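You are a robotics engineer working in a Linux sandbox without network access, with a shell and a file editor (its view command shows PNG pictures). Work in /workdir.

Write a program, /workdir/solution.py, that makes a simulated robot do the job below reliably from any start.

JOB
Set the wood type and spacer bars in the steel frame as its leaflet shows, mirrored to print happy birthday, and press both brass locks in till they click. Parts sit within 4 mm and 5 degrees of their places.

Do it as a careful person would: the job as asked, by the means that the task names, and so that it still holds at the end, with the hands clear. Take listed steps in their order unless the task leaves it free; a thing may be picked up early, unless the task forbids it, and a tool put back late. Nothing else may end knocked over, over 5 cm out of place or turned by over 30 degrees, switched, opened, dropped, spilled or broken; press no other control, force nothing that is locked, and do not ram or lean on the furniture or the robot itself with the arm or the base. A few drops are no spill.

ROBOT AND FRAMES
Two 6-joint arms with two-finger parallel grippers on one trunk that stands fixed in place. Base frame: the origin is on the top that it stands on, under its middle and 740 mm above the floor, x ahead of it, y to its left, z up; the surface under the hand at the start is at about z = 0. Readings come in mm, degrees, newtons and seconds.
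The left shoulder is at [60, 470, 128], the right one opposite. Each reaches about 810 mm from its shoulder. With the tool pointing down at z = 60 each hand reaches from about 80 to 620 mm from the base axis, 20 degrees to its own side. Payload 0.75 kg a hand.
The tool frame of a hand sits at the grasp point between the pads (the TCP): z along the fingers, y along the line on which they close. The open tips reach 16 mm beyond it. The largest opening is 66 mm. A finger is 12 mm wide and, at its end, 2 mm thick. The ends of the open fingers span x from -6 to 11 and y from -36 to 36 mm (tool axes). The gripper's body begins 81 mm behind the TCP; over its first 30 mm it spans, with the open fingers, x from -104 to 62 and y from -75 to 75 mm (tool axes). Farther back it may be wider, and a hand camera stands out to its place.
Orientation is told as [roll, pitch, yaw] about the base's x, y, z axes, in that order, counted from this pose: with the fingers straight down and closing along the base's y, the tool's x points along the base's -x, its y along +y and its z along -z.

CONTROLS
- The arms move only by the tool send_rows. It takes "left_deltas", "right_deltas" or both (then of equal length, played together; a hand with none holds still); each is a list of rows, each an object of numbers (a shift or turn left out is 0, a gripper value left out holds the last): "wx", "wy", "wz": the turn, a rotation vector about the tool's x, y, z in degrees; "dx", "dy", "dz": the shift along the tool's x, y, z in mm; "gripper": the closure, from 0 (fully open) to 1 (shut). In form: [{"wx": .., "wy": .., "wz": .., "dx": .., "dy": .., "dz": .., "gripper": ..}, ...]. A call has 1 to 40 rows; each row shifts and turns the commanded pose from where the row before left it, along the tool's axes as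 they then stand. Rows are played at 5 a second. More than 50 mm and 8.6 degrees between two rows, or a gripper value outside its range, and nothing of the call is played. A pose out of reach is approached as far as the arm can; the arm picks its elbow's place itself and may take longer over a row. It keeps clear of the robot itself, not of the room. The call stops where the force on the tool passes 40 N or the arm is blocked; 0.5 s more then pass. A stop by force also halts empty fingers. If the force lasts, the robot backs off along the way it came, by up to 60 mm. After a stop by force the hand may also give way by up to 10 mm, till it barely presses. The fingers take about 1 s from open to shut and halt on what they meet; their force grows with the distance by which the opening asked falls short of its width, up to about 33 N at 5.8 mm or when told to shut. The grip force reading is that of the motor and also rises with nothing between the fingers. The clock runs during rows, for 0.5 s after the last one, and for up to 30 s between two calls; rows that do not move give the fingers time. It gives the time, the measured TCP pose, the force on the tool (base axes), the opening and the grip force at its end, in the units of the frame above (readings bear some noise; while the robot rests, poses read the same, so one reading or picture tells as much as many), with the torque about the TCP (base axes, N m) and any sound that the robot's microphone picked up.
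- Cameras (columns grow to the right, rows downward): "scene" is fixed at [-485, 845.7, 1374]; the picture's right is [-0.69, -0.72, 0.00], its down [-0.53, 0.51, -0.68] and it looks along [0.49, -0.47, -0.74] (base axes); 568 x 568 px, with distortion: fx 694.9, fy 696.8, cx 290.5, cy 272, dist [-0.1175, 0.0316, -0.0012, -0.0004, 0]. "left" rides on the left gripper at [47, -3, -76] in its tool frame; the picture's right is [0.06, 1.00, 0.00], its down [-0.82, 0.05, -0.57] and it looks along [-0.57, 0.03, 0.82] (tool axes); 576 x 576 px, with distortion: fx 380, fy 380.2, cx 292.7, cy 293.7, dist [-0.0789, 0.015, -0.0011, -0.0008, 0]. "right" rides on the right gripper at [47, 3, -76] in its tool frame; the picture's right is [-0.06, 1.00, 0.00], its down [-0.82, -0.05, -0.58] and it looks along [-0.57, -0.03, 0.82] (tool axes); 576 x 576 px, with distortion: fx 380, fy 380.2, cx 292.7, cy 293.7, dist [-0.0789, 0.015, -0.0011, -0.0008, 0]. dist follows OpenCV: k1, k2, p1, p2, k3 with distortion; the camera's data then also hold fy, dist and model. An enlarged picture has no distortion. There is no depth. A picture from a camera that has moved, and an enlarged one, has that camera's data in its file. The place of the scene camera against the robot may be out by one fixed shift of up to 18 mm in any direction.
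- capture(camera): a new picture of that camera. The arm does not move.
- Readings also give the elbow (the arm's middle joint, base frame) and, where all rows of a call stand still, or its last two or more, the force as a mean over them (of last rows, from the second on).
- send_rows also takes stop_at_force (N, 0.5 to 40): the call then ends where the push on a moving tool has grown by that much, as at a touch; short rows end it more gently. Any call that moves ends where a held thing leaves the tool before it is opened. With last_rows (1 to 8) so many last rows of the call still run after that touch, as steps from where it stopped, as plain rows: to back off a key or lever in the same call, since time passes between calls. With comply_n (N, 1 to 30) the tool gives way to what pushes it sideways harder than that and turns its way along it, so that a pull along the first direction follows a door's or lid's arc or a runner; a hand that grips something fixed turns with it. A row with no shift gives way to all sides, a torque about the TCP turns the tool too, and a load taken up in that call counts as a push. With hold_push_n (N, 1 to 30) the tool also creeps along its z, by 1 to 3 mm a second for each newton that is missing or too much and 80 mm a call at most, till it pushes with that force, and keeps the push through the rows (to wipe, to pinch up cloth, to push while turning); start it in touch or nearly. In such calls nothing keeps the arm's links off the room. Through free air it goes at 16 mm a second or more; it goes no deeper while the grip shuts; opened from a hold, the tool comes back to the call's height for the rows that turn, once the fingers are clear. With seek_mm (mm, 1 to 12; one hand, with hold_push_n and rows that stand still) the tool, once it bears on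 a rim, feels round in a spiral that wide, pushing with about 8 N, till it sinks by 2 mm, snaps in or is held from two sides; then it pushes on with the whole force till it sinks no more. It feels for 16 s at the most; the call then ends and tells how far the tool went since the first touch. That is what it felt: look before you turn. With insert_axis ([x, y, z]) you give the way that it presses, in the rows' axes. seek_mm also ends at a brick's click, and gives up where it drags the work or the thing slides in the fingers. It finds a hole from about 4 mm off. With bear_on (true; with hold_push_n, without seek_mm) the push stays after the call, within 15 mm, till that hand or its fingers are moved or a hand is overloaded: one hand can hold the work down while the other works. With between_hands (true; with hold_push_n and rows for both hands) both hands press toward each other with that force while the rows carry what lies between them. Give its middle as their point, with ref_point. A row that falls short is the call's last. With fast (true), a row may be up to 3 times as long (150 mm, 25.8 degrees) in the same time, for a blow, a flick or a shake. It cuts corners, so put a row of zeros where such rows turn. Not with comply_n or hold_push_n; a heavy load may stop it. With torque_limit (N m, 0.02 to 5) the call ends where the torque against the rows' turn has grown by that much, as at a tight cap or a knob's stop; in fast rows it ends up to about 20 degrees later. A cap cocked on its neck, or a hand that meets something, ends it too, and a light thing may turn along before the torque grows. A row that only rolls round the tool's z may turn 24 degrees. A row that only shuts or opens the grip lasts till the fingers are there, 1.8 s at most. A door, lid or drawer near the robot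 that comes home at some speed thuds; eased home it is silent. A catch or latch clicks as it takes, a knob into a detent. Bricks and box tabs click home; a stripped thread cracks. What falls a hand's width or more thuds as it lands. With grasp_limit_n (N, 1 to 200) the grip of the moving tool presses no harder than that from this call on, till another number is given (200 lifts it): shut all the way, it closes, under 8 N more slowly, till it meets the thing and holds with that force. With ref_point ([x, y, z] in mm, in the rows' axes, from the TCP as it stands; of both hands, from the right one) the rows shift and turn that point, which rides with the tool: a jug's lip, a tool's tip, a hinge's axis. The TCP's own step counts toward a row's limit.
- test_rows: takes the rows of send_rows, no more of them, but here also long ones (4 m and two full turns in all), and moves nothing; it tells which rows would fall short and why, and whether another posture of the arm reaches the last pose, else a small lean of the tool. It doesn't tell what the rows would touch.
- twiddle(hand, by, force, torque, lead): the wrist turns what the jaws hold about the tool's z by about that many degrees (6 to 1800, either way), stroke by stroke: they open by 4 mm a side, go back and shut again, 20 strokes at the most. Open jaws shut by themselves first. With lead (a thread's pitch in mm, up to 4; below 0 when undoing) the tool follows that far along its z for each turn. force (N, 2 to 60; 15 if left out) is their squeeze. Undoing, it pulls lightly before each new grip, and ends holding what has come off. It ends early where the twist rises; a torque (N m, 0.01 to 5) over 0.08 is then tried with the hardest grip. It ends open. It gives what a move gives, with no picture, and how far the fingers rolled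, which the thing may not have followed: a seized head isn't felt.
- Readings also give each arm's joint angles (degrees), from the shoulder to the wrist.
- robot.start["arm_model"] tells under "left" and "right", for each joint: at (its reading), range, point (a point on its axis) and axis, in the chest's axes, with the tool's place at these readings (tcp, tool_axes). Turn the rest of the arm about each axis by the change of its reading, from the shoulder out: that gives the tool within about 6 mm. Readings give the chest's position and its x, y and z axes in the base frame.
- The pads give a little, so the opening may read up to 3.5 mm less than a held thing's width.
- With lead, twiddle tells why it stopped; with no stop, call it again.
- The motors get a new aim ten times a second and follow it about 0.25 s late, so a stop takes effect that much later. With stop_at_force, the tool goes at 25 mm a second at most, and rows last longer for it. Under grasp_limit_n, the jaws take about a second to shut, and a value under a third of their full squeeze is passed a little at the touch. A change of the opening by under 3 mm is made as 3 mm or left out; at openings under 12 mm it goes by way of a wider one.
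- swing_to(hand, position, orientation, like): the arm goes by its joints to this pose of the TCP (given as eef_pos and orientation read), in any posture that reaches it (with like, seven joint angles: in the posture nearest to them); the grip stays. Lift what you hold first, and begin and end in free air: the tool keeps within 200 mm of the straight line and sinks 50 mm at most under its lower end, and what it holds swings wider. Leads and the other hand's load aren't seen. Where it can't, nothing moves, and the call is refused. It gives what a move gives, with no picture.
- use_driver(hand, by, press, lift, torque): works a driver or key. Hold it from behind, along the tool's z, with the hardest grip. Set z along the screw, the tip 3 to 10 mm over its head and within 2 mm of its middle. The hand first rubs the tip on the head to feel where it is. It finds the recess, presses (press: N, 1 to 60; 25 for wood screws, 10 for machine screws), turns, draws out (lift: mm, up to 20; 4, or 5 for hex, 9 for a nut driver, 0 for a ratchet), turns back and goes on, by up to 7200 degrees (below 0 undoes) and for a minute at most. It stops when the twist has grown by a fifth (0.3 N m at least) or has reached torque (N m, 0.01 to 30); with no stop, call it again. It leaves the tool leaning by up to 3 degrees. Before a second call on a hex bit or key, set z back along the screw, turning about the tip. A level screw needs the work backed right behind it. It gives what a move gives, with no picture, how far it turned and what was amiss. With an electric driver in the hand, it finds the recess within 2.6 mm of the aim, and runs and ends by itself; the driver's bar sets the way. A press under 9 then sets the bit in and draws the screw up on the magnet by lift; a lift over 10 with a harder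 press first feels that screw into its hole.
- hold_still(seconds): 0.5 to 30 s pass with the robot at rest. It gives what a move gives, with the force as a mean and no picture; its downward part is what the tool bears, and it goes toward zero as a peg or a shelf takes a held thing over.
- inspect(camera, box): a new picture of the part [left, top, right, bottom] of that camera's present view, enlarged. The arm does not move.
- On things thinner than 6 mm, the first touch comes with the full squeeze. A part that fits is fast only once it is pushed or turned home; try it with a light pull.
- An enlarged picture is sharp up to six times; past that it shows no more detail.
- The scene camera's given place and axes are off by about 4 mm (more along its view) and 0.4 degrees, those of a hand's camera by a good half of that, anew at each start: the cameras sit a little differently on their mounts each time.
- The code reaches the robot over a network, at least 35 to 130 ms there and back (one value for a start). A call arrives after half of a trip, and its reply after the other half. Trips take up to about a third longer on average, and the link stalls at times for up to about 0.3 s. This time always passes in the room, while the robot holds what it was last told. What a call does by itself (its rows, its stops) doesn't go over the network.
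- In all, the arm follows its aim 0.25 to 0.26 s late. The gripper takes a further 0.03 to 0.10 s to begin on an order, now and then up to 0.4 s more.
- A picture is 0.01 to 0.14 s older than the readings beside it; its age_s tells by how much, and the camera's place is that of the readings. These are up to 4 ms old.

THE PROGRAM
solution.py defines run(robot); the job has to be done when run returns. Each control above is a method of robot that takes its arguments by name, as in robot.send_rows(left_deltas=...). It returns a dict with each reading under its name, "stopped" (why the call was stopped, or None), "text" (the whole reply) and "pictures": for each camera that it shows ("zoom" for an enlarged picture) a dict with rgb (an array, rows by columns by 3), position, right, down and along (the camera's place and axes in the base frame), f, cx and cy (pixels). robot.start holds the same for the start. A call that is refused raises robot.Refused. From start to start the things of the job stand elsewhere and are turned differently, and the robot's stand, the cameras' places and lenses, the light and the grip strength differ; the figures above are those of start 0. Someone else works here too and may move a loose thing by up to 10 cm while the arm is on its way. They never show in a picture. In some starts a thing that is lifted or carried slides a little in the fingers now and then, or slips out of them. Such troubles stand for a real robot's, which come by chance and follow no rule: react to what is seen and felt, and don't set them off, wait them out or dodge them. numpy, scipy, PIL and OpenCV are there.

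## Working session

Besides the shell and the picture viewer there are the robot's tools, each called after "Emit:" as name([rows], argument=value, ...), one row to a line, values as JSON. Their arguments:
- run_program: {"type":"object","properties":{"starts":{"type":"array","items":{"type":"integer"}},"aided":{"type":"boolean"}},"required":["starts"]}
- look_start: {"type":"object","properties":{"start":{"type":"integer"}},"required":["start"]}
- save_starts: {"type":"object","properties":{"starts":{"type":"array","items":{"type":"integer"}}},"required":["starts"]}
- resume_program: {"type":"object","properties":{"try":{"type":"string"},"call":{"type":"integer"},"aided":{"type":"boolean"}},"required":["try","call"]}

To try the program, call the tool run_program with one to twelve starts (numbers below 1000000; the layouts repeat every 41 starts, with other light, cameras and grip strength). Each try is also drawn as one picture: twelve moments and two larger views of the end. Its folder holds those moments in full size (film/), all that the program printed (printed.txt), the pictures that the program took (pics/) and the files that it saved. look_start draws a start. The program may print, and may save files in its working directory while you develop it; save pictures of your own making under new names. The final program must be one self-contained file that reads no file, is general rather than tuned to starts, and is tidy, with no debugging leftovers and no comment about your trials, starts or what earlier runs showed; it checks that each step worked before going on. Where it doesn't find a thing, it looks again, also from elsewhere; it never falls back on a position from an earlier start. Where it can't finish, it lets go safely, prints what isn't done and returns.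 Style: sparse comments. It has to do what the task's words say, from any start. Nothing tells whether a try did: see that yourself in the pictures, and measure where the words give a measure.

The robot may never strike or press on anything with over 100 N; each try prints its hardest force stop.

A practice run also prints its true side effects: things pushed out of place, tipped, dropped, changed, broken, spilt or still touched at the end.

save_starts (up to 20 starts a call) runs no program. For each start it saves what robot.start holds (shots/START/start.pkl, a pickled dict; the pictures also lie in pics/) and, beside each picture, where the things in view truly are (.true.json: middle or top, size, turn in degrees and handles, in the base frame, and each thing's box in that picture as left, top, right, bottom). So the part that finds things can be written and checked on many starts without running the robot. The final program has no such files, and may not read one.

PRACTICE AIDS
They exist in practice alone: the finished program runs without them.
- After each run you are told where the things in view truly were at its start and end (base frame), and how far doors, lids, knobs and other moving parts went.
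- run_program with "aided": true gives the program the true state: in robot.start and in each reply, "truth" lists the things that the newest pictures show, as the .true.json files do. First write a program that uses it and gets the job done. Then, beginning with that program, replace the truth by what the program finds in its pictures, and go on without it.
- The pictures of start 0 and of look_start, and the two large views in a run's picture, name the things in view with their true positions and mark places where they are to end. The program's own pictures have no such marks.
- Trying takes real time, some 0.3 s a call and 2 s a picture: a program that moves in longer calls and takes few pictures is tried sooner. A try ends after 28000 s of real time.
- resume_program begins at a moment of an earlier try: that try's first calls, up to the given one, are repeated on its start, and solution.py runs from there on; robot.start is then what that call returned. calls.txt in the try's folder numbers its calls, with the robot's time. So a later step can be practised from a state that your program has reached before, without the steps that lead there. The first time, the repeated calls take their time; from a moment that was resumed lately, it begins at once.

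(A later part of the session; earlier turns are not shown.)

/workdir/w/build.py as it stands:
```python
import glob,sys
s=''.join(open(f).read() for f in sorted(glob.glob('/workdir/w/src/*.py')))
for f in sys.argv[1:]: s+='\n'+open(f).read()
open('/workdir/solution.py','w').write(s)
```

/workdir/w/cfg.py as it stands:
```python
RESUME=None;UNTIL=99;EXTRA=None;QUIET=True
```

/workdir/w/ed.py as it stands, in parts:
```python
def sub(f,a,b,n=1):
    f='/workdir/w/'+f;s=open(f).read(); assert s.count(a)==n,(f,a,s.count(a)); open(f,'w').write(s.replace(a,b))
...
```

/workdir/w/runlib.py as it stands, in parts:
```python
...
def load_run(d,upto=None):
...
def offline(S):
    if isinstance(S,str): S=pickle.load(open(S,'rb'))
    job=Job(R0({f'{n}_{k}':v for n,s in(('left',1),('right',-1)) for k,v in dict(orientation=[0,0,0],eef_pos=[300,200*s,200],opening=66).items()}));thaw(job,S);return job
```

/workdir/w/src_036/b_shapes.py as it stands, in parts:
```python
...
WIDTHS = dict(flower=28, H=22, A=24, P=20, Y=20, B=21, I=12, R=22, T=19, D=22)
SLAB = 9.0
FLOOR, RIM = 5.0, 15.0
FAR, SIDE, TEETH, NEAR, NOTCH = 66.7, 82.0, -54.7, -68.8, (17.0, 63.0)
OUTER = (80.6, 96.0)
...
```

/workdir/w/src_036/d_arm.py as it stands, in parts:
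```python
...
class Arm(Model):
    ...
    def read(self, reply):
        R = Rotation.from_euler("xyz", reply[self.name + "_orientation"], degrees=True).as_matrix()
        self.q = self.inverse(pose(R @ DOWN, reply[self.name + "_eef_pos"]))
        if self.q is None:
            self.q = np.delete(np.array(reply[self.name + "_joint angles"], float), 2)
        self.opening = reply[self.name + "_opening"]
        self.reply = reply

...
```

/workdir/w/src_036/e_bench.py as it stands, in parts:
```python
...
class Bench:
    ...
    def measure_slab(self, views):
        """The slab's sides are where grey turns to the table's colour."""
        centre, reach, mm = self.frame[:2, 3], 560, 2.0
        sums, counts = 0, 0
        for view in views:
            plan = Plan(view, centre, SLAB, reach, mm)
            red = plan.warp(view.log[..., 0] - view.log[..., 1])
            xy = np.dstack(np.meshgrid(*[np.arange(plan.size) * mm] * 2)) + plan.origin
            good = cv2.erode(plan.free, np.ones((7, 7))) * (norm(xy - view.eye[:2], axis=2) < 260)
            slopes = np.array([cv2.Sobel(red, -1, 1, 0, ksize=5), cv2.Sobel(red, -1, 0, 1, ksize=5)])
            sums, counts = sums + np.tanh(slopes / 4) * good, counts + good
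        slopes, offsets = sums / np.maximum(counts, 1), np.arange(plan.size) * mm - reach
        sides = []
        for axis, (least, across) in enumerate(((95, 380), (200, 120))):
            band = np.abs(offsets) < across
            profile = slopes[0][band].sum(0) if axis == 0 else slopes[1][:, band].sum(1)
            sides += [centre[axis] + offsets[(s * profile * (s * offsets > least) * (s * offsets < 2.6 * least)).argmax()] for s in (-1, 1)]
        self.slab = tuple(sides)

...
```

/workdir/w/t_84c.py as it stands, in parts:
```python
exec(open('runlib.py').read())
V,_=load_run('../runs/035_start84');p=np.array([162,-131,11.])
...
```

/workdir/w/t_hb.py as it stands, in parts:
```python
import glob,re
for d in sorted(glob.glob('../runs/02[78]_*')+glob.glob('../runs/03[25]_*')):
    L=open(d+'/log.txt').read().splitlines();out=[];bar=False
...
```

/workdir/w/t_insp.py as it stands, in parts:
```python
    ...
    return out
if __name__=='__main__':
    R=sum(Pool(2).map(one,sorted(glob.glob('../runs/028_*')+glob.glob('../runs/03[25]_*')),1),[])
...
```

```bash
cd /workdir/w; python3 - <<'E'
exec(open('/workdir/w/ed.py').read())
sub('src/e_bench.py','''        for axis, (least, across) in enumerate(((95, 380), (200, 120))):
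            band = np.abs(offsets) < across
            profile = slopes[0][band].sum(0) if axis == 0 else slopes[1][:, band].sum(1)
            sides += [centre[axis] + offsets[(s * profile * (s * offsets > least) * (s * offsets < 2.6 * least)).argmax()] for s in (-1, 1)]
''','''        for axis, (length, across) in enumerate(zip(SLAB_SIZE, (380, 120))):
            band, n = np.abs(offsets) < across, round(length / mm)
            profile = slopes[0][band].sum(0) if axis == 0 else slopes[1][:, band].sum(1)
            under_frame = (offsets[:-n] < -OUTER[axis]) & (offsets[n:] > OUTER[axis])
            low = centre[axis] + offsets[((profile[n:] - profile[:-n]) * under_frame).argmax()]
            sides += [low, low + length]
''',1)
sub('src/b_shapes.py','SLAB = 9.0\n','SLAB, SLAB_SIZE = 9.0, (338, 802)\n',1)
E
cat > t_slab.py <<'E'
exec(open('runlib.py').read())
from multiprocessing import Pool
def one(d):
    try: V,_=load_run(d,45)
    except Exception as e: return d,None
    vs=[v for n,v in sorted(V.items()) if v.state['d']['slab'] is None][-12:]
    later=[v for n,v in sorted(V.items()) if v.state['d']['slab'] is not None]
    if not later: return d,None
    job=offline(vs[-1].state);job.measure_slab(vs);c=job.frame[:2,3].repeat(2)
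    return d,(np.array(job.slab)-c).round(),(np.array(later[0].state['d']['slab'])-c).round()
if __name__=='__main__':
    for r in Pool(2).map(one,sorted(glob.glob('../runs/02[78]_*')+glob.glob('../runs/03[256]_*')),1): print(*r)
E
time python3 t_slab.py
```

```text
../runs/027_start10 [-134.  204. -402.  400.] [-134.  206. -402.  400.]
../runs/027_start12 [-132.  206. -402.  400.] [-132.  208. -400.  400.]
../runs/027_start14 [-130.  208. -400.  402.] [-130.  206. -400.  402.]
../runs/027_start4 [-132.  206. -402.  400.] [-132.  208. -402.  400.]
../runs/027_start44 [-132.  206. -402.  400.] [-132.  204. -402.  400.]
../runs/027_start46 [-132.  206. -400.  402.] [-132.  206. -398.  400.]
../runs/027_start48 [-130.  208. -400.  402.] [-132.  208. -378.  400.]
../runs/027_start50 [-132.  206. -400.  402.] [-132.  206. -398.  402.]
../runs/027_start54 [-130.  208. -400.  402.] [-132.  208. -400.  400.]
../runs/027_start6 [-132.  206. -400.  402.] [-132.  206. -400.  400.]
../runs/027_start63 [-132.  206. -402.  400.] [-132.  206. -400.  400.]
../runs/027_start8 [-132.  206. -402.  400.] [-134.  206. -400.  400.]
../runs/028_start15 [-132.  206. -400.  402.] [-132.  208. -400.  402.]
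../runs/028_start17 [-132.  206. -402.  400.] [-132.  206. -400.  400.]
../runs/028_start19 [-132.  206. -402.  400.] [-132.  208. -400.  398.]
../runs/028_start20 [-132.  206. -400.  402.] [-132.  206. -402.  402.]
../runs/028_start21 [-132.  206. -400.  402.] [-134.  206. -400.  400.]
../runs/028_start24 [-130.  208. -400.  402.] [-130.  208. -400.  400.]
../runs/028_start26 [-134.  204. -400.  402.] [-134.  206. -400.  402.]
../runs/028_start27 [-134.  204. -400.  402.] [-134.  206. -400.  402.]
../runs/028_start28 [-132.  206. -400.  402.] [-132.  206. -402.  404.]
../runs/028_start29 [-132.  206. -400.  402.] [-134.  206. -400.  400.]
../runs/028_start57 [-132.  206. -400.  402.] [-132.  206. -400.  402.]
../runs/028_start66 [-132.  206. -400.  402.] [-132.  206. -400.  402.]
../runs/032_start119 [-132.  206. -400.  402.] [-132.  206. -400.  400.]
../runs/032_start59 [-132.  206. -402.  400.] [-132.  208. -402.  400.]
../runs/032_start61 [-132.  206. -402.  400.] [-132.  206. -400.  400.]
../runs/032_start62 [-132.  206. -400.  402.] [-132.  206. -400.  400.]
../runs/032_start64 [-132.  206. -402.  400.] [-132.  206. -402.  402.]
../runs/032_start67 [-132.  206. -400.  402.] [-132.  206. -402.  402.]
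../runs/032_start71 [-132.  206. -400.  402.] [-132.  208. -400.  400.]
../runs/032_start74 [-132.  206. -400.  402.] [-132.  206. -400.  400.]
../runs/032_start77 [-132.  206. -400.  402.] [-132.  206. -400.  400.]
../runs/032_start79 [-132.  206. -400.  402.] [-134.  206. -398.  400.]
../runs/032_start81 None
../runs/032_start93 [-132.  206. -400.  402.] [-134.  206. -400.  404.]
../runs/035_start107 [-132.  206. -400.  402.] [-132.  206. -402.  402.]
../runs/035_start115 [-130.  208. -402.  400.] [-132.  208. -400.  398.]
../runs/035_start122 [-132.  206. -400.  402.] [-132.  206. -400.  402.]
../runs/035_start72 [-132.  206. -402.  400.] [-134.  206. -400.  400.]
../runs/035_start73 [-132.  206. -400.  402.] [-132.  206. -400.  402.]
../runs/035_start75 [-134.  204. -400.  402.] [-134.  206. -402.  402.]
../runs/035_start76 [-132.  206. -400.  402.] [-132.  206. -400.  400.]
../runs/035_start80 [-132.  206. -400.  402.] [-132.  208. -400.  400.]
../runs/035_start82 [-132.  206. -402.  400.] [-134.  206. -402.  400.]
../runs/035_start83 [-132.  206. -402.  400.] [-134.  206. -402.  400.]
../runs/035_start84 [-132.  206. -400.  402.] [-132.  206. -400.  400.]
../runs/035_start98 [-132.  206. -400.  402.] [-132.  206. -398.  402.]
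../runs/036_start101 [-130.  208. -402.  400.] [-132.  208. -400.  398.]
../runs/036_start125 [-132.  206. -400.  402.] [-132.  206. -400.  404.]
../runs/036_start134 [-132.  206. -400.  402.] [-132.  206. -400.  402.]
../runs/036_start148 [-132.  206. -400.  402.] [-132.  206. -400.  402.]
../runs/036_start45 [-132.  206. -402.  400.] [-132.  202. -400.  400.]
../runs/036_start47 [-132.  206. -400.  402.] [-132.  208. -400.  402.]
../runs/036_start49 [-132.  206. -400.  402.] [-132.  206. -402.  402.]
../runs/036_start51 [-132.  206. -402.  400.] [-134.  206. -400.  398.]
../runs/036_start53 [-132.  206. -402.  400.] [-132.  206. -400.  400.]
../runs/036_start55 [-130.  208. -400.  402.] [-130.  116. -402.  402.]
../runs/036_start56 [-132.  206. -400.  402.] [-132.  206. -402.  402.]
../runs/036_start58 [-132.  206. -402.  400.] [-132.  206. -400.  400.]
real	1m4.305s
user	1m56.819s
sys	0m6.548s
```

```bash
cd /workdir/w; grep -n -B25 -A22 "^Trying" ../runs/036_start134/log.txt | cut -c1-200 | head -150
```

```text
11-      [-10.   2.  -2.   0.  -0.  -0.] -> [-8.2  1.  -0.3  0.2 -0.1 -0.2] 
12-== step 1 call 77 t 174.6 cpu 69
13-  [79] sight F [287.9  -0.8   9.2   0.1  -0.   -0.3] None
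14-      meas bar True [-9.   0.6  0.3] q0.87 slide 1.0
15-  [81] sight F [287.6  -1.1   8.8   0.2  -0.   -0.2] None
16-      [ 51.7 -59.8  15.6] -> [ 53.2 -58.2  21.4] [-0.7, -0.7, 2.3]
17-      [51.7 60.2 15.6] -> [52.8 62.6 21.1] [-1.4, -2.9, 2.7]
18-  [86] stroke 2 right [18.3 18. ]
19-== step 1 call 86 t 198.2 cpu 70
20-  [88] sight F [287.3  -1.    8.8   0.1   0.1  -0.3] None
21-      [54.3  0.7 10.6] -> [47.7  4.4  9.1] [-1.5, 0.2, -0.8]
22-  [92] stroke 1 right [6.2]
23-  [94] sight F [287.9  -0.9   9.2   0.1  -0.   -0.3] None
24-      meas bar True [-0.2  0.7  0. ] q0.89 slide 1.5
25-  [97] inspect flower@[333, 353, 20] 166/67 -> flower@[334, 352, 20] 245/98 whole 1.00
26-  [100] pick left True open 32.9/34.0 tilt 25 q [ 38.   4. 116. -20.  79. -47.] 
27-  [102] sight F [287.8  -0.7   9.1   0.   -0.   -0.2] G [-0.2 -0.6 -0.2] pad [0.1 0.7 6.6]
28-      [-10.    6.    2.5   0.   -0.   -0. ] -> [-10.6   5.2   2.3  -0.   -0.   -0.1] 
29-      [-10.  -3.   2.   0.  -0.  -0.] -> [-8.7 -0.3  1.5  0.3  0.  -0.2] 
30-      [-10.   -2.   -2.5   0.   -0.   -0. ] -> [-7.4 -0.3 -0.2 -0.  -0.  -0. ] 
31-  [108] sight F [288.6  -0.7   9.4   0.    0.2  -0.1] None
32-      meas flower True [-7.8  0.1 -0. ] q0.70 
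33-== step 2 call 108 t 251.6 cpu 74
34-  [113] inspect H@[31, -100, 10] 235/94 -> H@[32, -100, 10] 134/54 whole 1.00
35-  [119] pick right True open 32.9/34.0 tilt -45 q [  72.   13.  114.   47.   74. -122.] rest [ 365.9 -190.6   19. ]
36:Trying again: a straight move is out of reach
37-== step 2 call 124 t 286.4 cpu 78
38-  [126] inspect H@[285, -226, 19] 194/78 -> H@[285, -227, 21] 253/101 whole 1.00
39-  [129] pick right True open 32.9/34.0 tilt 18 q [ 40.  10. 105.  11.  83.  36.] 
40-  [131] sight F [287.8  -0.5   9.2  -0.   -0.1  -0.2] G [ 0.5 -0.8 -0.1] pad [-0.  -0.1  5.6]
41-      [-10.    6.1   2.5   0.   -0.   -0. ] -> [-10.7   6.4   1.1  -0.1  -0.    0.1] 
42-      [-10.  -3.   2.   0.  -0.  -0.] -> [-9.5 -0.6  4.1  0.4 -0.1 -0.1] 
43-      [-10.   -2.   -2.5   0.   -0.   -0. ] -> [-10.5   1.    1.1   0.6  -0.4   0.2] 
44-  [139] sight F [287.9  -0.5   9.2   0.   -0.1  -0.3] None
45-      meas H True [-11.    2.7   1.1] q0.70 
46-== step 3 call 139 t 322.5 cpu 83
47-  [143] inspect A@[210, -330, 19] 266/106 -> A@[209, -329, 19] 240/96 whole 1.00
48-  [147] pick right True open 32.9/34.0 tilt 10 q [ 34. -28. 143.   9.  64. 116.] 
49-  [150] sight F [287.9  -0.3   8.9   0.   -0.1  -0.2] G [  0.1 -15.2  -0.1] pad [-0.1 -1.2  4.2]
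50-      [-10.    8.7   2.5  -0.    0.   -0. ] -> [-10.8   7.4   1.1  -0.4   0.3   0.1] 
51-      [-10.  -3.   2.  -0.   0.  -0.] -> [-10.5  -0.    3.8   0.5  -0.2   0. ] 
52-      [-10.   -2.   -2.5  -0.    0.   -0. ] -> [-12.1   0.6  -0.6   0.2   0.    0.2] 
53-  [157] sight F [287.9  -0.4   8.9   0.   -0.1  -0.1] None
54-      meas A True [-12.1   0.5   0.9] q0.66 
55-== step 4 call 157 t 356.0 cpu 87
56-  [160] inspect P@[435, -67, 19] 228/90 -> P@[435, -66, 21] 206/83 whole 1.00
57-  [166] pick left True open 32.9/34.0 tilt 25 q [ 52.  49.  42.   9.  68. 162.] 
58-  [168] sight F [287.5  -0.9   8.8   0.   -0.   -0.2] G [-0.3 -0.8 -0.1] pad [0.  0.6 6. ]
--
120-  [269] inspect I@[474, 223, 19] 183/73 -> I@[475, 221, 20] 150/60 whole 1.00
121-  [273] pick left True open 32.9/34.0 tilt 25 q [  36.   13.  103.  -16.   46. -140.] 
122-  [275] sight F [288.   -1.4   9.2   0.1   0.1  -0.2] G [-0.1  0.4 -0.3] pad [0.  3.7 4.7]
123-      [-10.    6.    2.5  -0.    0.   -0. ] -> [-9.2  7.9  2.   0.3  0.   0. ] 
124-      [-10.  -3.   2.  -0.   0.  -0.] -> [-10.1  -0.4   2.9   0.3  -0.   -0. ] 
125-      [-10.   -2.   -2.5  -0.    0.   -0. ] -> [-9.3 -0.7  0.4  0.   0.   0. ] 
126-  [282] sight F [288.2  -1.    9.2   0.3   0.   -0.1] None
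127-      meas I True [-9.   0.1 -0. ] q0.65 
128-== step 11 call 282 t 658.7 cpu 115
129-  [285] inspect R@[460, -175, 19] 262/105 -> R@[460, -175, 19] 245/98 whole 1.00
130-  [288] pick right True open 32.9/34.0 tilt 15 q [  43.   25.   81.  -16.   71. -108.] rest [ 265.9 -190.6   19. ]
131-  [295] inspect R@[266, -191, 19] 245/0 -> R@[266, -191, 19] 254/102 whole 1.00
132-  [298] pick right True open 32.9/34.0 tilt 17 q [  59.   -6.  126.  -12.   49. -143.] 
133-  [300] sight F [288.2  -1.2   9.    0.   -0.   -0.4] G [ 0.3 -7.3 -0. ] pad [-0.1 -1.2  2.8]
134-      [-10.    6.1   2.5  -0.    0.   -0. ] -> [-11.1   5.9   2.3  -0.   -0.   -0.1] 
135-      [-10.  -3.   2.  -0.   0.  -0.] -> [-9.7  0.3  5.2  0.8 -0.4 -0. ] 
136-      [-10.   -2.   -2.5  -0.    0.   -0. ] -> [-10.2   1.4   1.1   0.8  -0.5   0.2] 
137-  [306] sight F [288.1  -1.2   9.1  -0.   -0.   -0.4] None
138-      meas R False [-10.2   1.4   0. ] q0.00 
139-  [308] sight F [287.7  -1.3   9.2   0.1   0.   -0.2] None
140-      meas R False [-10.2   1.4   0. ] q0.00 
141-  [310] sight F [288.2  -1.4   9.2  -0.   -0.   -0.3] None
142-      meas R False [-10.2   1.4   0. ] q0.00 
143-  [312] sight F [287.5  -1.7   8.6   0.1  -0.2  -0.2] None
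144-      meas R False [-10.2   1.4   0. ] q0.45 
145:Trying again: the R does not stand as it should
146-== step 11 call 312 t 734.3 cpu 121
147-  [314] sight F [288.1  -0.8   9.3   0.1   0.   -0.2] None
148-      meas I True [ -8.8   5.2 -20.1] q0.75 
149-  [314] stray_in R ('R@[261, -30, 22] 252/0', array([ 0. , -0.1,  1. ]), np.float64(0.77))
150-== step 11 call 314 t 737.7 cpu 123
151-  [316] sight F [288.   -1.7   8.7   0.   -0.2  -0.2] None
152-      meas Y False [-0.2  0.5  0.4] q0.42 
153-      meas I True [ -8.6   5.3 -20. ] q0.78 
154-  [316] stray_in R ('R@[263, -27, 26] 213/0', array([0.1, 0.3, 0.9]), np.float64(0.61))
155-  [320] pick right True open 33.2/34.0 tilt -18 q [68. 17. 94. -8. 54. -4.] 
156-  [327] sight F [288.2  -1.    9.2   0.1  -0.   -0.2] None
157-      meas I True [ -8.8   5.2 -20. ] q0.79 
158-== step 11 call 327 t 773.2 cpu 126
159-  [330] inspect R@[266, -191, 19] 252/0 -> R@[266, -190, 19] 247/99 whole 1.00
160-  [333] pick right True open 32.9/34.0 tilt 24 q [ 52. -11. 132.   6.  38. 167.] 
161-  [335] sight F [288.   -1.3   9.1   0.   -0.1  -0.4] G [0.2 0.9 0.1] pad [-0.1  0.9  4.8]
162-      [-10.   11.2   2.5   0.    0.    0. ] -> [-10.8  10.7   1.2  -0.2   0.2   0.1] 
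163-      [-10.  -3.   2.   0.   0.   0.] -> [-8.9 -0.3  3.1  0.4 -0.2 -0.2] 
164-      [-10.   -2.   -2.5   0.    0.    0. ] -> [-10.3  -0.3  -0.3   0.4  -0.1   0.1] 
165-  [341] sight F [288.3  -1.    9.1   0.   -0.1  -0.3] None
166-      meas R True [-10.8   0.1  -0.3] q0.74 
167-== step 12 call 341 t 802.2 cpu 129
```

```bash
cd /workdir/w; python3 build.py dev.py cfg.py; rm -rf src_037; cp -r src src_037
```

```text
(no output)
```

Emit:
run_program(starts=[96,85,87,89,91,95,100,102,103,104,105,65])

```text
start 96: the program ran to its end; ended at 1144 s after 479 calls; force stops 0; side effects: none; picture: runs/037_start96/film.png
truly, at the start (base frame, mm): steel type frame middle [325.0, 0.0, 17.0], turned -90.0 degrees; flower block middle [387.0, 390.0, 21.0], turned 157.0 degrees; letter h block middle [182.0, -250.0, 18.0], turned -83.0 degrees; letter a block middle [212.0, 270.0, 21.0], turned -24.0 degrees; letter p block middle [459.0, -117.0, 21.0], turned -130.0 degrees; letter p block middle [253.0, 412.0, 17.0], turned -179.0 degrees; letter y block middle [303.0, -263.0, 21.0], turned -169.0 degrees; flower block middle [320.0, 277.0, 21.0], turned 142.0 degrees; letter b block middle [232.0, -315.0, 21.0], turned 3.0 degrees; letter i block middle [502.0, 49.0, 21.0], turned 180.0 degrees; letter r block middle [479.0, -334.0, 21.0], turned 92.0 degrees; letter t block middle [139.0, 203.0, 12.0], turned 135.0 degrees; letter h block middle [334.0, -382.0, 21.0], turned -138.0 degrees; letter d block middle [215.0, 356.0, 21.0], turned 108.0 degrees; letter a block middle [238.0, -363.0, 21.0], turned -87.0 degrees; letter y block middle [505.0, 284.0, 21.0], turned -114.0 degrees
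truly, at the end (base frame, mm): steel type frame middle [326.0, 0.0, 17.0], turned -90.0 degrees; flower block middle [358.0, 67.0, 25.0], turned -90.0 degrees; letter h block middle [358.0, -43.0, 25.0], turned -90.0 degrees; letter a block middle [358.0, -20.0, 25.0], turned -90.0 degrees; letter p block middle [358.0, 2.0, 25.0], turned -90.0 degrees; letter p block middle [358.0, 22.0, 25.0], turned -90.0 degrees; letter y block middle [307.0, 71.0, 25.0], turned -90.0 degrees; flower block middle [358.0, -68.0, 25.0], turned -90.0 degrees; letter b block middle [307.0, -72.0, 25.0], turned -90.0 degrees; letter i block middle [307.0, -55.0, 25.0], turned 90.0 degrees; letter r block middle [307.0, -38.0, 25.0], turned -90.0 degrees; letter t block middle [307.0, -18.0, 25.0], turned -90.0 degrees; letter h block middle [307.0, 3.0, 25.0], turned 90.0 degrees; letter d block middle [307.0, 25.0, 25.0], turned -90.0 degrees; letter a block middle [307.0, 48.0, 25.0], turned -90.0 degrees; letter y block middle [358.0, 42.0, 25.0], turned -90.0 degrees
== step 21 call 470 t 1122.1 cpu 158
DONE t 1141.8 []

start 85: the program ran to its end; ended at 1271 s after 528 calls; force stops 0; side effects: none; picture: runs/037_start85/film.png
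truly, at the start (base frame, mm): steel type frame middle [325.0, 50.0, 17.0], turned -90.0 degrees; flower block middle [498.0, -8.0, 21.0], turned 167.0 degrees; letter h block middle [287.0, -338.0, 21.0], turned 7.0 degrees; letter a block middle [93.0, 312.0, 12.0], turned -119.0 degrees; letter p block middle [424.0, -147.0, 21.0], turned 178.0 degrees; letter p block middle [200.0, -30.0, 21.0], turned 87.0 degrees; letter y block middle [247.0, -221.0, 21.0], turned -91.0 degrees; flower block middle [368.0, 427.0, 21.0], turned 3.0 degrees; letter b block middle [165.0, -179.0, 11.0], turned -33.0 degrees; letter i block middle [500.0, -72.0, 21.0], turned 20.0 degrees; letter r block middle [528.0, -225.0, 21.0], turned 13.0 degrees; letter t block middle [183.0, 363.0, 18.0], turned -53.0 degrees; letter h block middle [492.0, 78.0, 21.0], turned 27.0 degrees; letter d block middle [281.0, 385.0, 21.0], turned 85.0 degrees; letter a block middle [257.0, -178.0, 21.0], turned -49.0 degrees; letter y block middle [315.0, 264.0, 21.0], turned 121.0 degrees
truly, at the end (base frame, mm): steel type frame middle [326.0, 49.0, 17.0], turned -90.0 degrees; flower block middle [358.0, -18.0, 25.0], turned 90.0 degrees; letter h block middle [307.0, 52.0, 25.0], turned -90.0 degrees; letter a block middle [358.0, 30.0, 25.0], turned -90.0 degrees; letter p block middle [358.0, 52.0, 25.0], turned -90.0 degrees; letter p block middle [358.0, 72.0, 25.0], turned -90.0 degrees; letter y block middle [358.0, 92.0, 25.0], turned -90.0 degrees; flower block middle [358.0, 116.0, 25.0], turned 90.0 degrees; letter b block middle [307.0, -22.0, 25.0], turned -90.0 degrees; letter i block middle [307.0, -5.0, 25.0], turned 90.0 degrees; letter r block middle [307.0, 11.0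, 25.0], turned -90.0 degrees; letter t block middle [307.0, 32.0, 25.0], turned -90.0 degrees; letter h block middle [358.0, 7.0, 25.0], turned -90.0 degrees; letter d block middle [307.0, 75.0, 25.0], turned -90.0 degrees; letter a block middle [307.0, 97.0, 25.0], turned -90.0 degrees; letter y block middle [307.0, 120.0, 25.0], turned -90.0 degrees
== step 21 call 521 t 1254.9 cpu 162
DONE t 1268.1 []

start 87: the program ran to its end; ended at 1383 s after 566 calls; force stops 0; side effects: none; picture: runs/037_start87/film.png
truly, at the start (base frame, mm): steel type frame middle [325.0, -50.0, 17.0], turned -90.0 degrees; flower block middle [521.0, 204.0, 21.0], turned -146.0 degrees; letter h block middle [294.0, -448.0, 21.0], turned -100.0 degrees; letter a block middle [199.0, 259.0, 21.0], turned -91.0 degrees; letter p block middle [488.0, -377.0, 21.0], turned -1.0 degrees; letter y block middle [161.0, -261.0, 12.0], turned -132.0 degrees; flower block middle [392.0, 375.0, 14.0], turned 80.0 degrees; letter b block middle [250.0, -226.0, 21.0], turned -166.0 degrees; letter i block middle [490.0, -88.0, 21.0], turned -125.0 degrees; letter r block middle [329.0, -395.0, 21.0], turned 170.0 degrees; letter h block middle [463.0, -284.0, 21.0], turned 106.0 degrees; letter d block middle [153.0, 159.0, 12.0], turned -20.0 degrees; letter a block middle [85.0, -57.0, 12.0], turned -106.0 degrees; letter y block middle [437.0, 308.0, 21.0], turned -82.0 degrees; spacer bar middle [359.0, 207.0, 17.0], turned 93.0 degrees; spacer bar middle [457.0, 190.0, 17.0], turned -90.0 degrees
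truly, at the end (base frame, mm): steel type frame middle [326.0, -50.0, 17.0], turned -90.0 degrees; flower block middle [358.0, -118.0, 25.0], turned 90.0 degrees; letter h block middle [358.0, -93.0, 25.0], turned 90.0 degrees; letter a block middle [358.0, -70.0, 25.0], turned -90.0 degrees; letter p block middle [358.0, -48.0, 25.0], turned -90.0 degrees; letter p block middle [358.0, -28.0, 25.0], turned -90.0 degrees; letter y block middle [358.0, -8.0, 25.0], turned -90.0 degrees; flower block middle [358.0, 17.0, 25.0], turned 90.0 degrees; letter b block middle [307.0, -121.0, 25.0], turned -90.0 degrees; letter i block middle [307.0, -105.0, 25.0], turned -90.0 degrees; letter r block middle [307.0, -88.0, 25.0], turned -90.0 degrees; letter t block middle [307.0, -67.0, 25.0], turned -90.0 degrees; letter h block middle [307.0, -46.0, 25.0], turned 90.0 degrees; letter d block middle [307.0, -23.0, 25.0], turned -90.0 degrees; letter a block middle [307.0, -1.0, 25.0], turned -90.0 degrees; letter y block middle [307.0, 21.0, 25.0], turned -90.0 degrees
  STOP 295 stopped in row 7 (right hand): the held thing left the tool; the commanded pose is now the measured one
Trying again: the R slipped out of the hand
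== step 21 call 557 t 1364.2 cpu 188
DONE t 1380.7 []

start 89: the program ran to its end; ended at 1293 s after 517 calls; force stops 0; side effects: none; picture: runs/037_start89/film.png
truly, at the start (base frame, mm): steel type frame middle [325.0, 0.0, 17.0], turned -90.0 degrees; flower block middle [358.0, 220.0, 21.0], turned -66.0 degrees; letter h block middle [238.0, -259.0, 21.0], turned 9.0 degrees; letter a block middle [142.0, 304.0, 12.0], turned -53.0 degrees; letter p block middle [346.0, -320.0, 21.0], turned 62.0 degrees; letter p block middle [136.0, 212.0, 12.0], turned 3.0 degrees; letter y block middle [253.0, -388.0, 21.0], turned 104.0 degrees; flower block middle [352.0, 378.0, 21.0], turned -70.0 degrees; letter b block middle [217.0, -107.0, 21.0], turned 162.0 degrees; letter i block middle [506.0, 159.0, 21.0], turned 108.0 degrees; letter r block middle [490.0, -14.0, 21.0], turned 172.0 degrees; letter t block middle [223.0, 335.0, 21.0], turned -5.0 degrees; letter h block middle [385.0, -192.0, 21.0], turned -124.0 degrees; letter d block middle [288.0, 368.0, 21.0], turned -98.0 degrees; letter a block middle [305.0, -239.0, 21.0], turned -123.0 degrees; letter y block middle [324.0, 305.0, 21.0], turned -171.0 degrees
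truly, at the end (base frame, mm): steel type frame middle [326.0, 0.0, 17.0], turned -90.0 degrees; flower block middle [358.0, 66.0, 25.0], turned 90.0 degrees; letter h block middle [307.0, 2.0, 25.0], turned -90.0 degrees; letter a block middle [358.0, -20.0, 25.0], turned -90.0 degrees; letter p block middle [358.0, 22.0, 25.0], turned -90.0 degrees; letter p block middle [358.0, 2.0, 25.0], turned -90.0 degrees; letter y block middle [307.0, 70.0, 25.0], turned -90.0 degrees; flower block middle [358.0, -68.0, 25.0], turned 90.0 degrees; letter b block middle [307.0, -72.0, 25.0], turned -90.0 degrees; letter i block middle [307.0, -55.0, 25.0], turned 90.0 degrees; letter r block middle [307.0, -39.0, 25.0], turned -90.0 degrees; letter t block middle [307.0, -18.0, 25.0], turned -90.0 degrees; letter h block middle [358.0, -43.0, 25.0], turned 90.0 degrees; letter d block middle [307.0, 25.0, 25.0], turned -90.0 degrees; letter a block middle [307.0, 48.0, 25.0], turned -90.0 degrees; letter y block middle [358.0, 42.0, 25.0], turned -90.0 degrees
== step 21 call 508 t 1270.2 cpu 159
DONE t 1290.0 []

start 91: the program ran to its end; ended at 1085 s after 454 calls; force stops 0; side effects: none; picture: runs/037_start91/film.png
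truly, at the start (base frame, mm): steel type frame middle [325.0, 0.0, 17.0], turned -90.0 degrees; flower block middle [357.0, 395.0, 21.0], turned 81.0 degrees; letter h block middle [236.0, -274.0, 21.0], turned -148.0 degrees; letter a block middle [49.0, 171.0, 12.0], turned -168.0 degrees; letter p block middle [327.0, -327.0, 21.0], turned -118.0 degrees; letter p block middle [208.0, 188.0, 21.0], turned -7.0 degrees; letter y block middle [120.0, -150.0, 12.0], turned -89.0 degrees; flower block middle [525.0, 274.0, 21.0], turned -11.0 degrees; letter b block middle [224.0, -132.0, 21.0], turned 43.0 degrees; letter i block middle [376.0, 120.0, 21.0], turned -73.0 degrees; letter r block middle [412.0, -322.0, 21.0], turned -152.0 degrees; letter t block middle [276.0, 322.0, 21.0], turned -171.0 degrees; letter h block middle [558.0, -254.0, 11.0], turned 14.0 degrees; letter d block middle [259.0, 374.0, 21.0], turned 149.0 degrees; letter a block middle [279.0, -340.0, 21.0], turned 17.0 degrees; letter y block middle [322.0, 271.0, 21.0], turned -89.0 degrees
truly, at the end (base frame, mm): steel type frame middle [326.0, -1.0, 17.0], turned -90.0 degrees; flower block middle [224.0, 160.0, 21.0], turned -74.0 degrees; letter h block middle [348.0, -44.0, 25.0], turned 90.0 degrees; letter a block middle [350.0, -21.0, 25.0], turned -90.0 degrees; letter p block middle [342.0, 22.0, 25.0], turned -93.0 degrees; letter p block middle [349.0, 1.0, 25.0], turned -90.0 degrees; letter y block middle [346.0, 43.0, 25.0], turned -95.0 degrees; flower block middle [352.0, -69.0, 25.0], turned -90.0 degrees; letter b block middle [224.0, -132.0, 21.0], turned 43.0 degrees; letter i block middle [376.0, 120.0, 21.0], turned -73.0 degrees; letter r block middle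 [412.0, -322.0, 21.0], turned -152.0 degrees; letter t block middle [276.0, 322.0, 21.0], turned -171.0 degrees; letter h block middle [558.0, -254.0, 11.0], turned 14.0 degrees; letter d block middle [259.0, 374.0, 21.0], turned 149.0 degrees; letter a block middle [279.0, -340.0, 21.0], turned 17.0 degrees; letter y block middle [322.0, 271.0, 21.0], turned -89.0 degrees
Trying again: the bar does not go in
Trying again: the bar does not go in
Trying again: the flower does not go down
Trying again: the flower does not go down
Trying again: the flower does not go down
Trying again: the flower does not go down
Trying again: the flower does not go down
Trying again: the flower does not go down
== step 7 call 437 t 1040.0 cpu 136
FAILED t 1080.2 ['the flower is not set', 'the bar is not set', 'the B is not set', 'the I is not set', 'the R is not set', 'the T is not set', 'the H is not set', 'the D is not set', 'the A is not set', 'the Y is not set', 'the bar is not set', 'the lock is not set', 'the lock is not set', 'a lock has not clicked', 'a lock has not clicked', 'the flower looks out of place', 'the H looks out of place', 'the A looks out of place', 'the P looks out of place', 'the P looks out of place', 'the Y looks out of place']

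start 95: the program ran to its end; ended at 1404 s after 608 calls; force stops 0; side effects: none; picture: runs/037_start95/film.png
truly, at the start (base frame, mm): steel type frame middle [325.0, -50.0, 17.0], turned -90.0 degrees; flower block middle [322.0, 163.0, 21.0], turned -94.0 degrees; letter h block middle [235.0, -185.0, 21.0], turned 156.0 degrees; letter a block middle [227.0, 254.0, 21.0], turned 123.0 degrees; letter p block middle [384.0, -267.0, 21.0], turned 7.0 degrees; letter p block middle [311.0, 114.0, 21.0], turned 78.0 degrees; letter y block middle [271.0, -383.0, 21.0], turned 137.0 degrees; flower block middle [322.0, 279.0, 21.0], turned -93.0 degrees; letter b block middle [276.0, -318.0, 21.0], turned -167.0 degrees; letter i block middle [503.0, 261.0, 21.0], turned -170.0 degrees; letter r block middle [336.0, -417.0, 21.0], turned -2.0 degrees; letter t block middle [186.0, 359.0, 17.0], turned -144.0 degrees; letter h block middle [469.0, -146.0, 21.0], turned -124.0 degrees; letter d block middle [258.0, 358.0, 18.0], turned 179.0 degrees; letter a block middle [199.0, -458.0, 18.0], turned -24.0 degrees; letter y block middle [365.0, 100.0, 21.0], turned 158.0 degrees
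truly, at the end (base frame, mm): steel type frame middle [326.0, -51.0, 17.0], turned -90.0 degrees; flower block middle [358.0, -119.0, 25.0], turned 90.0 degrees; letter h block middle [307.0, -46.0, 25.0], turned 90.0 degrees; letter a block middle [358.0, -70.0, 25.0], turned -90.0 degrees; letter p block middle [358.0, -28.0, 25.0], turned -90.0 degrees; letter p block middle [358.0, -49.0, 25.0], turned -90.0 degrees; letter y block middle [307.0, 21.0, 25.0], turned -90.0 degrees; flower block middle [358.0, 16.0, 25.0], turned 90.0 degrees; letter b block middle [307.0, -122.0, 25.0], turned -90.0 degrees; letter i block middle [307.0, -106.0, 25.0], turned -90.0 degrees; letter r block middle [307.0, -88.0, 25.0], turned -90.0 degrees; letter t block middle [307.0, -67.0, 25.0], turned -90.0 degrees; letter h block middle [358.0, -93.0, 25.0], turned -90.0 degrees; letter d block middle [307.0, -24.0, 25.0], turned -90.0 degrees; letter a block middle [307.0, -1.0, 25.0], turned -90.0 degrees; letter y block middle [358.0, -8.0, 25.0], turned -90.0 degrees
Trying again: something is in the hand's way
Trying again: a straight move is out of reach
  STOP 513 stopped in row 6 (right hand): the held thing left the tool; the commanded pose is now the measured one
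Trying again: the lock slipped out of the hand
== step 21 call 599 t 1385.2 cpu 185
DONE t 1401.5 []

start 100: the program ran to its end; ended at 1348 s after 538 calls; force stops 0; side effects: none; picture: runs/037_start100/film.png
truly, at the start (base frame, mm): steel type frame middle [325.0, 0.0, 17.0], turned -90.0 degrees; flower block middle [494.0, 55.0, 21.0], turned -43.0 degrees; letter h block middle [41.0, -169.0, 12.0], turned -11.0 degrees; letter a block middle [183.0, 355.0, 18.0], turned 96.0 degrees; letter p block middle [401.0, -238.0, 21.0], turned -60.0 degrees; letter p block middle [243.0, 316.0, 21.0], turned 176.0 degrees; letter y block middle [266.0, -208.0, 21.0], turned 88.0 degrees; flower block middle [317.0, 300.0, 21.0], turned 71.0 degrees; letter b block middle [208.0, -127.0, 21.0], turned 93.0 degrees; letter i block middle [337.0, 234.0, 21.0], turned -71.0 degrees; letter r block middle [445.0, -293.0, 21.0], turned 52.0 degrees; letter t block middle [115.0, 224.0, 12.0], turned -176.0 degrees; letter h block middle [494.0, -236.0, 21.0], turned 36.0 degrees; letter d block middle [217.0, 266.0, 21.0], turned 97.0 degrees; letter a block middle [137.0, -85.0, 12.0], turned 123.0 degrees; letter y block middle [493.0, 188.0, 21.0], turned -148.0 degrees
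truly, at the end (base frame, mm): steel type frame middle [326.0, 0.0, 17.0], turned -90.0 degrees; flower block middle [358.0, -68.0, 25.0], turned -90.0 degrees; letter h block middle [307.0, 4.0, 25.0], turned -90.0 degrees; letter a block middle [307.0, 49.0, 25.0], turned -90.0 degrees; letter p block middle [358.0, 22.0, 25.0], turned -90.0 degrees; letter p block middle [358.0, 2.0, 25.0], turned -90.0 degrees; letter y block middle [307.0, 71.0, 25.0], turned -90.0 degrees; flower block middle [358.0, 67.0, 25.0], turned 90.0 degrees; letter b block middle [307.0, -71.0, 25.0], turned -90.0 degrees; letter i block middle [307.0, -54.0, 25.0], turned 90.0 degrees; letter r block middle [307.0, -37.0, 25.0], turned -90.0 degrees; letter t block middle [307.0, -17.0, 25.0], turned -90.0 degrees; letter h block middle [358.0, -42.0, 25.0], turned 90.0 degrees; letter d block middle [307.0, 27.0, 25.0], turned -90.0 degrees; letter a block middle [358.0, -19.0, 25.0], turned -90.0 degrees; letter y block middle [358.0, 43.0, 25.0], turned -90.0 degrees
== step 21 call 529 t 1326.6 cpu 163
DONE t 1345.9 []

start 102: the program ran to its end; ended at 1459 s after 601 calls; force stops 0; side effects: none; picture: runs/037_start102/film.png
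truly, at the start (base frame, mm): steel type frame middle [325.0, 50.0, 17.0], turned -90.0 degrees; flower block middle [322.0, 263.0, 21.0], turned -94.0 degrees; letter h block middle [237.0, -319.0, 21.0], turned 108.0 degrees; letter a block middle [230.0, 459.0, 18.0], turned -56.0 degrees; letter p block middle [476.0, -183.0, 21.0], turned 63.0 degrees; letter p block middle [194.0, 248.0, 21.0], turned -3.0 degrees; letter y block middle [296.0, -136.0, 21.0], turned -5.0 degrees; flower block middle [501.0, 301.0, 21.0], turned -67.0 degrees; letter b block middle [157.0, -353.0, 12.0], turned 14.0 degrees; letter i block middle [497.0, 63.0, 21.0], turned 121.0 degrees; letter t block middle [200.0, 329.0, 21.0], turned 5.0 degrees; letter h block middle [444.0, -77.0, 21.0], turned -26.0 degrees; letter d block middle [297.0, 365.0, 21.0], turned -109.0 degrees; letter a block middle [138.0, -56.0, 12.0], turned 175.0 degrees; letter y block middle [419.0, 244.0, 21.0], turned -10.0 degrees; spacer bar middle [365.0, 452.0, 16.0], turned -161.0 degrees
truly, at the end (base frame, mm): steel type frame middle [326.0, 49.0, 17.0], turned -90.0 degrees; flower block middle [358.0, 117.0, 25.0], turned 90.0 degrees; letter h block middle [307.0, 52.0, 25.0], turned -90.0 degrees; letter a block middle [307.0, 97.0, 25.0], turned -90.0 degrees; letter p block middle [358.0, 72.0, 25.0], turned -90.0 degrees; letter p block middle [358.0, 52.0, 25.0], turned -90.0 degrees; letter y block middle [358.0, 92.0, 25.0], turned -90.0 degrees; flower block middle [358.0, -18.0, 25.0], turned -90.0 degrees; letter b block middle [307.0, -22.0, 25.0], turned -90.0 degrees; letter i block middle [307.0, -5.0, 25.0], turned 90.0 degrees; letter r block middle [307.0, 11.0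, 25.0], turned -90.0 degrees; letter t block middle [307.0, 32.0, 25.0], turned -90.0 degrees; letter h block middle [358.0, 7.0, 25.0], turned 90.0 degrees; letter d block middle [307.0, 75.0, 25.0], turned -90.0 degrees; letter a block middle [358.0, 30.0, 25.0], turned -90.0 degrees; letter y block middle [307.0, 120.0, 25.0], turned -90.0 degrees
  STOP 411 stopped in row 9 (left hand): the held thing left the tool; the commanded pose is now the measured one
Trying again: the Y slipped out of the hand
== step 21 call 594 t 1443.6 cpu 201
DONE t 1456.6 []

start 103: the program ran to its end; ended at 1300 s after 520 calls; force stops 0; side effects: none; picture: runs/037_start103/film.png
truly, at the start (base frame, mm): steel type frame middle [325.0, 0.0, 17.0], turned -90.0 degrees; flower block middle [357.0, 199.0, 21.0], turned -158.0 degrees; letter h block middle [116.0, -56.0, 12.0], turned -88.0 degrees; letter a block middle [237.0, 234.0, 21.0], turned 160.0 degrees; letter p block middle [480.0, 40.0, 21.0], turned -147.0 degrees; letter p block middle [300.0, -136.0, 21.0], turned 145.0 degrees; letter y block middle [201.0, -151.0, 21.0], turned 133.0 degrees; flower block middle [519.0, 302.0, 21.0], turned -4.0 degrees; letter b block middle [301.0, -230.0, 21.0], turned -93.0 degrees; letter i block middle [326.0, 327.0, 21.0], turned -29.0 degrees; letter r block middle [492.0, -111.0, 21.0], turned 61.0 degrees; letter t block middle [164.0, 215.0, 12.0], turned -128.0 degrees; letter h block middle [477.0, -63.0, 21.0], turned 92.0 degrees; letter d block middle [291.0, 385.0, 21.0], turned 16.0 degrees; letter a block middle [269.0, -297.0, 21.0], turned 75.0 degrees; letter y block middle [408.0, 160.0, 21.0], turned 88.0 degrees
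truly, at the end (base frame, mm): steel type frame middle [326.0, 0.0, 17.0], turned -90.0 degrees; flower block middle [358.0, 67.0, 25.0], turned -90.0 degrees; letter h block middle [307.0, 4.0, 25.0], turned -90.0 degrees; letter a block middle [307.0, 49.0, 25.0], turned -90.0 degrees; letter p block middle [358.0, 2.0, 25.0], turned -90.0 degrees; letter p block middle [358.0, 22.0, 25.0], turned -90.0 degrees; letter y block middle [307.0, 71.0, 25.0], turned -90.0 degrees; flower block middle [358.0, -68.0, 25.0], turned -90.0 degrees; letter b block middle [307.0, -71.0, 25.0], turned -90.0 degrees; letter i block middle [307.0, -55.0, 25.0], turned 90.0 degrees; letter r block middle [307.0, -37.0, 25.0], turned -90.0 degrees; letter t block middle [307.0, -16.0, 25.0], turned -90.0 degrees; letter h block middle [358.0, -43.0, 25.0], turned 90.0 degrees; letter d block middle [307.0, 27.0, 25.0], turned -90.0 degrees; letter a block middle [358.0, -20.0, 25.0], turned -90.0 degrees; letter y block middle [358.0, 43.0, 25.0], turned -90.0 degrees
== step 21 call 512 t 1279.4 cpu 155
DONE t 1297.8 []

start 104: the program ran to its end; ended at 1368 s after 572 calls; force stops 0; side effects: none; picture: runs/037_start104/film.png
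truly, at the start (base frame, mm): steel type frame middle [325.0, 50.0, 17.0], turned -90.0 degrees; flower block middle [541.0, 337.0, 18.0], turned 113.0 degrees; letter h block middle [301.0, -265.0, 21.0], turned -6.0 degrees; letter a block middle [138.0, 353.0, 12.0], turned -64.0 degrees; letter p block middle [377.0, -195.0, 21.0], turned 154.0 degrees; letter p block middle [302.0, -100.0, 21.0], turned 161.0 degrees; letter y block middle [213.0, -76.0, 21.0], turned 142.0 degrees; flower block middle [495.0, 208.0, 21.0], turned 172.0 degrees; letter b block middle [249.0, -363.0, 17.0], turned 177.0 degrees; letter i block middle [378.0, 308.0, 21.0], turned 170.0 degrees; letter r block middle [540.0, -259.0, 18.0], turned -95.0 degrees; letter t block middle [202.0, 444.0, 21.0], turned 111.0 degrees; letter h block middle [348.0, -286.0, 21.0], turned -101.0 degrees; letter d block middle [149.0, 246.0, 12.0], turned -22.0 degrees; letter a block middle [154.0, -49.0, 12.0], turned 100.0 degrees; letter y block middle [492.0, 144.0, 21.0], turned -65.0 degrees
truly, at the end (base frame, mm): steel type frame middle [326.0, 49.0, 17.0], turned -90.0 degrees; flower block middle [358.0, 116.0, 25.0], turned 90.0 degrees; letter h block middle [358.0, 6.0, 25.0], turned -90.0 degrees; letter a block middle [307.0, 97.0, 25.0], turned -90.0 degrees; letter p block middle [358.0, 71.0, 25.0], turned -90.0 degrees; letter p block middle [358.0, 51.0, 25.0], turned -90.0 degrees; letter y block middle [358.0, 92.0, 25.0], turned -90.0 degrees; flower block middle [358.0, -19.0, 25.0], turned 90.0 degrees; letter b block middle [307.0, -22.0, 25.0], turned -90.0 degrees; letter i block middle [307.0, -6.0, 25.0], turned -90.0 degrees; letter r block middle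 [307.0, 11.0, 25.0], turned -90.0 degrees; letter t block middle [307.0, 31.0, 25.0], turned -90.0 degrees; letter h block middle [307.0, 52.0, 25.0], turned 90.0 degrees; letter d block middle [307.0, 74.0, 25.0], turned -90.0 degrees; letter a block middle [358.0, 29.0, 25.0], turned -90.0 degrees; letter y block middle [307.0, 119.0, 25.0], turned -90.0 degrees
  STOP 491 stopped in row 9 (right hand): the held thing left the tool; the commanded pose is now the measured one
Trying again: the lock slipped out of the hand
== step 21 call 564 t 1351.7 cpu 175
DONE t 1365.9 []

start 105: the program ran to its end; ended at 1407 s after 555 calls; force stops 0; side effects: none; picture: runs/037_start105/film.png
truly, at the start (base frame, mm): steel type frame middle [325.0, 0.0, 17.0], turned -90.0 degrees; flower block middle [322.0, 213.0, 21.0], turned -94.0 degrees; letter h block middle [102.0, -66.0, 12.0], turned 70.0 degrees; letter a block middle [93.0, 242.0, 12.0], turned 66.0 degrees; letter p block middle [420.0, -384.0, 21.0], turned -111.0 degrees; letter p block middle [169.0, 252.0, 10.0], turned -62.0 degrees; letter y block middle [284.0, -259.0, 21.0], turned -100.0 degrees; flower block middle [361.0, 398.0, 21.0], turned -116.0 degrees; letter b block middle [268.0, -349.0, 21.0], turned 141.0 degrees; letter i block middle [343.0, 171.0, 21.0], turned 65.0 degrees; letter r block middle [433.0, -245.0, 21.0], turned 117.0 degrees; letter t block middle [237.0, 175.0, 21.0], turned -151.0 degrees; letter h block middle [313.0, -413.0, 17.0], turned -142.0 degrees; letter d block middle [228.0, 372.0, 21.0], turned 144.0 degrees; letter a block middle [294.0, -209.0, 21.0], turned -162.0 degrees; letter y block middle [480.0, 83.0, 21.0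], turned -111.0 degrees
truly, at the end (base frame, mm): steel type frame middle [326.0, 0.0, 17.0], turned -90.0 degrees; flower block middle [358.0, -68.0, 25.0], turned 90.0 degrees; letter h block middle [358.0, -43.0, 25.0], turned 90.0 degrees; letter a block middle [358.0, -20.0, 25.0], turned -90.0 degrees; letter p block middle [358.0, 2.0, 25.0], turned -90.0 degrees; letter p block middle [358.0, 22.0, 25.0], turned -90.0 degrees; letter y block middle [307.0, 71.0, 25.0], turned -90.0 degrees; flower block middle [358.0, 66.0, 25.0], turned -90.0 degrees; letter b block middle [307.0, -72.0, 25.0], turned -90.0 degrees; letter i block middle [307.0, -55.0, 25.0], turned -90.0 degrees; letter r block middle [307.0, -38.0, 25.0], turned -90.0 degrees; letter t block middle [307.0, -18.0, 25.0], turned -90.0 degrees; letter h block middle [307.0, 3.0, 25.0], turned 90.0 degrees; letter d block middle [307.0, 25.0, 25.0], turned -90.0 degrees; letter a block middle [307.0, 49.0, 25.0], turned -90.0 degrees; letter y block middle [358.0, 42.0, 25.0], turned -90.0 degrees
== step 21 call 547 t 1385.9 cpu 160
DONE t 1404.0 []

start 65: the program ran to its end; ended at 1260 s after 515 calls; force stops 0; side effects: none; picture: runs/037_start65/film.png
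truly, at the start (base frame, mm): steel type frame middle [325.0, 0.0, 17.0], turned -90.0 degrees; flower block middle [464.0, 154.0, 21.0], turned 162.0 degrees; letter h block middle [284.0, -154.0, 21.0], turned 53.0 degrees; letter a block middle [182.0, 213.0, 18.0], turned -138.0 degrees; letter p block middle [408.0, -385.0, 21.0], turned -127.0 degrees; letter p block middle [243.0, 282.0, 21.0], turned 120.0 degrees; letter y block middle [307.0, -287.0, 21.0], turned 118.0 degrees; flower block middle [320.0, 356.0, 21.0], turned 160.0 degrees; letter b block middle [199.0, -240.0, 21.0], turned 128.0 degrees; letter i block middle [428.0, 263.0, 21.0], turned 8.0 degrees; letter r block middle [502.0, -163.0, 21.0], turned 23.0 degrees; letter t block middle [150.0, 342.0, 12.0], turned -114.0 degrees; letter h block middle [510.0, -344.0, 21.0], turned 134.0 degrees; letter d block middle [71.0, 279.0, 12.0], turned 106.0 degrees; letter a block middle [66.0, -159.0, 12.0], turned 14.0 degrees; letter y block middle [336.0, 159.0, 21.0], turned -129.0 degrees
truly, at the end (base frame, mm): steel type frame middle [326.0, -1.0, 17.0], turned -90.0 degrees; flower block middle [358.0, -69.0, 25.0], turned 90.0 degrees; letter h block middle [307.0, 2.0, 25.0], turned -90.0 degrees; letter a block middle [358.0, -20.0, 25.0], turned -90.0 degrees; letter p block middle [358.0, 1.0, 25.0], turned -90.0 degrees; letter p block middle [358.0, 21.0, 25.0], turned -90.0 degrees; letter y block middle [307.0, 70.0, 25.0], turned -90.0 degrees; flower block middle [358.0, 66.0, 25.0], turned -90.0 degrees; letter b block middle [307.0, -72.0, 25.0], turned -90.0 degrees; letter i block middle [307.0, -56.0, 25.0], turned 90.0 degrees; letter r block middle [307.0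, -39.0, 25.0], turned -90.0 degrees; letter t block middle [307.0, -19.0, 25.0], turned -90.0 degrees; letter h block middle [358.0, -43.0, 25.0], turned 90.0 degrees; letter d block middle [307.0, 25.0, 25.0], turned -90.0 degrees; letter a block middle [307.0, 47.0, 25.0], turned -90.0 degrees; letter y block middle [358.0, 42.0, 25.0], turned -90.0 degrees
== step 21 call 506 t 1237.8 cpu 154
DONE t 1257.9 []
```

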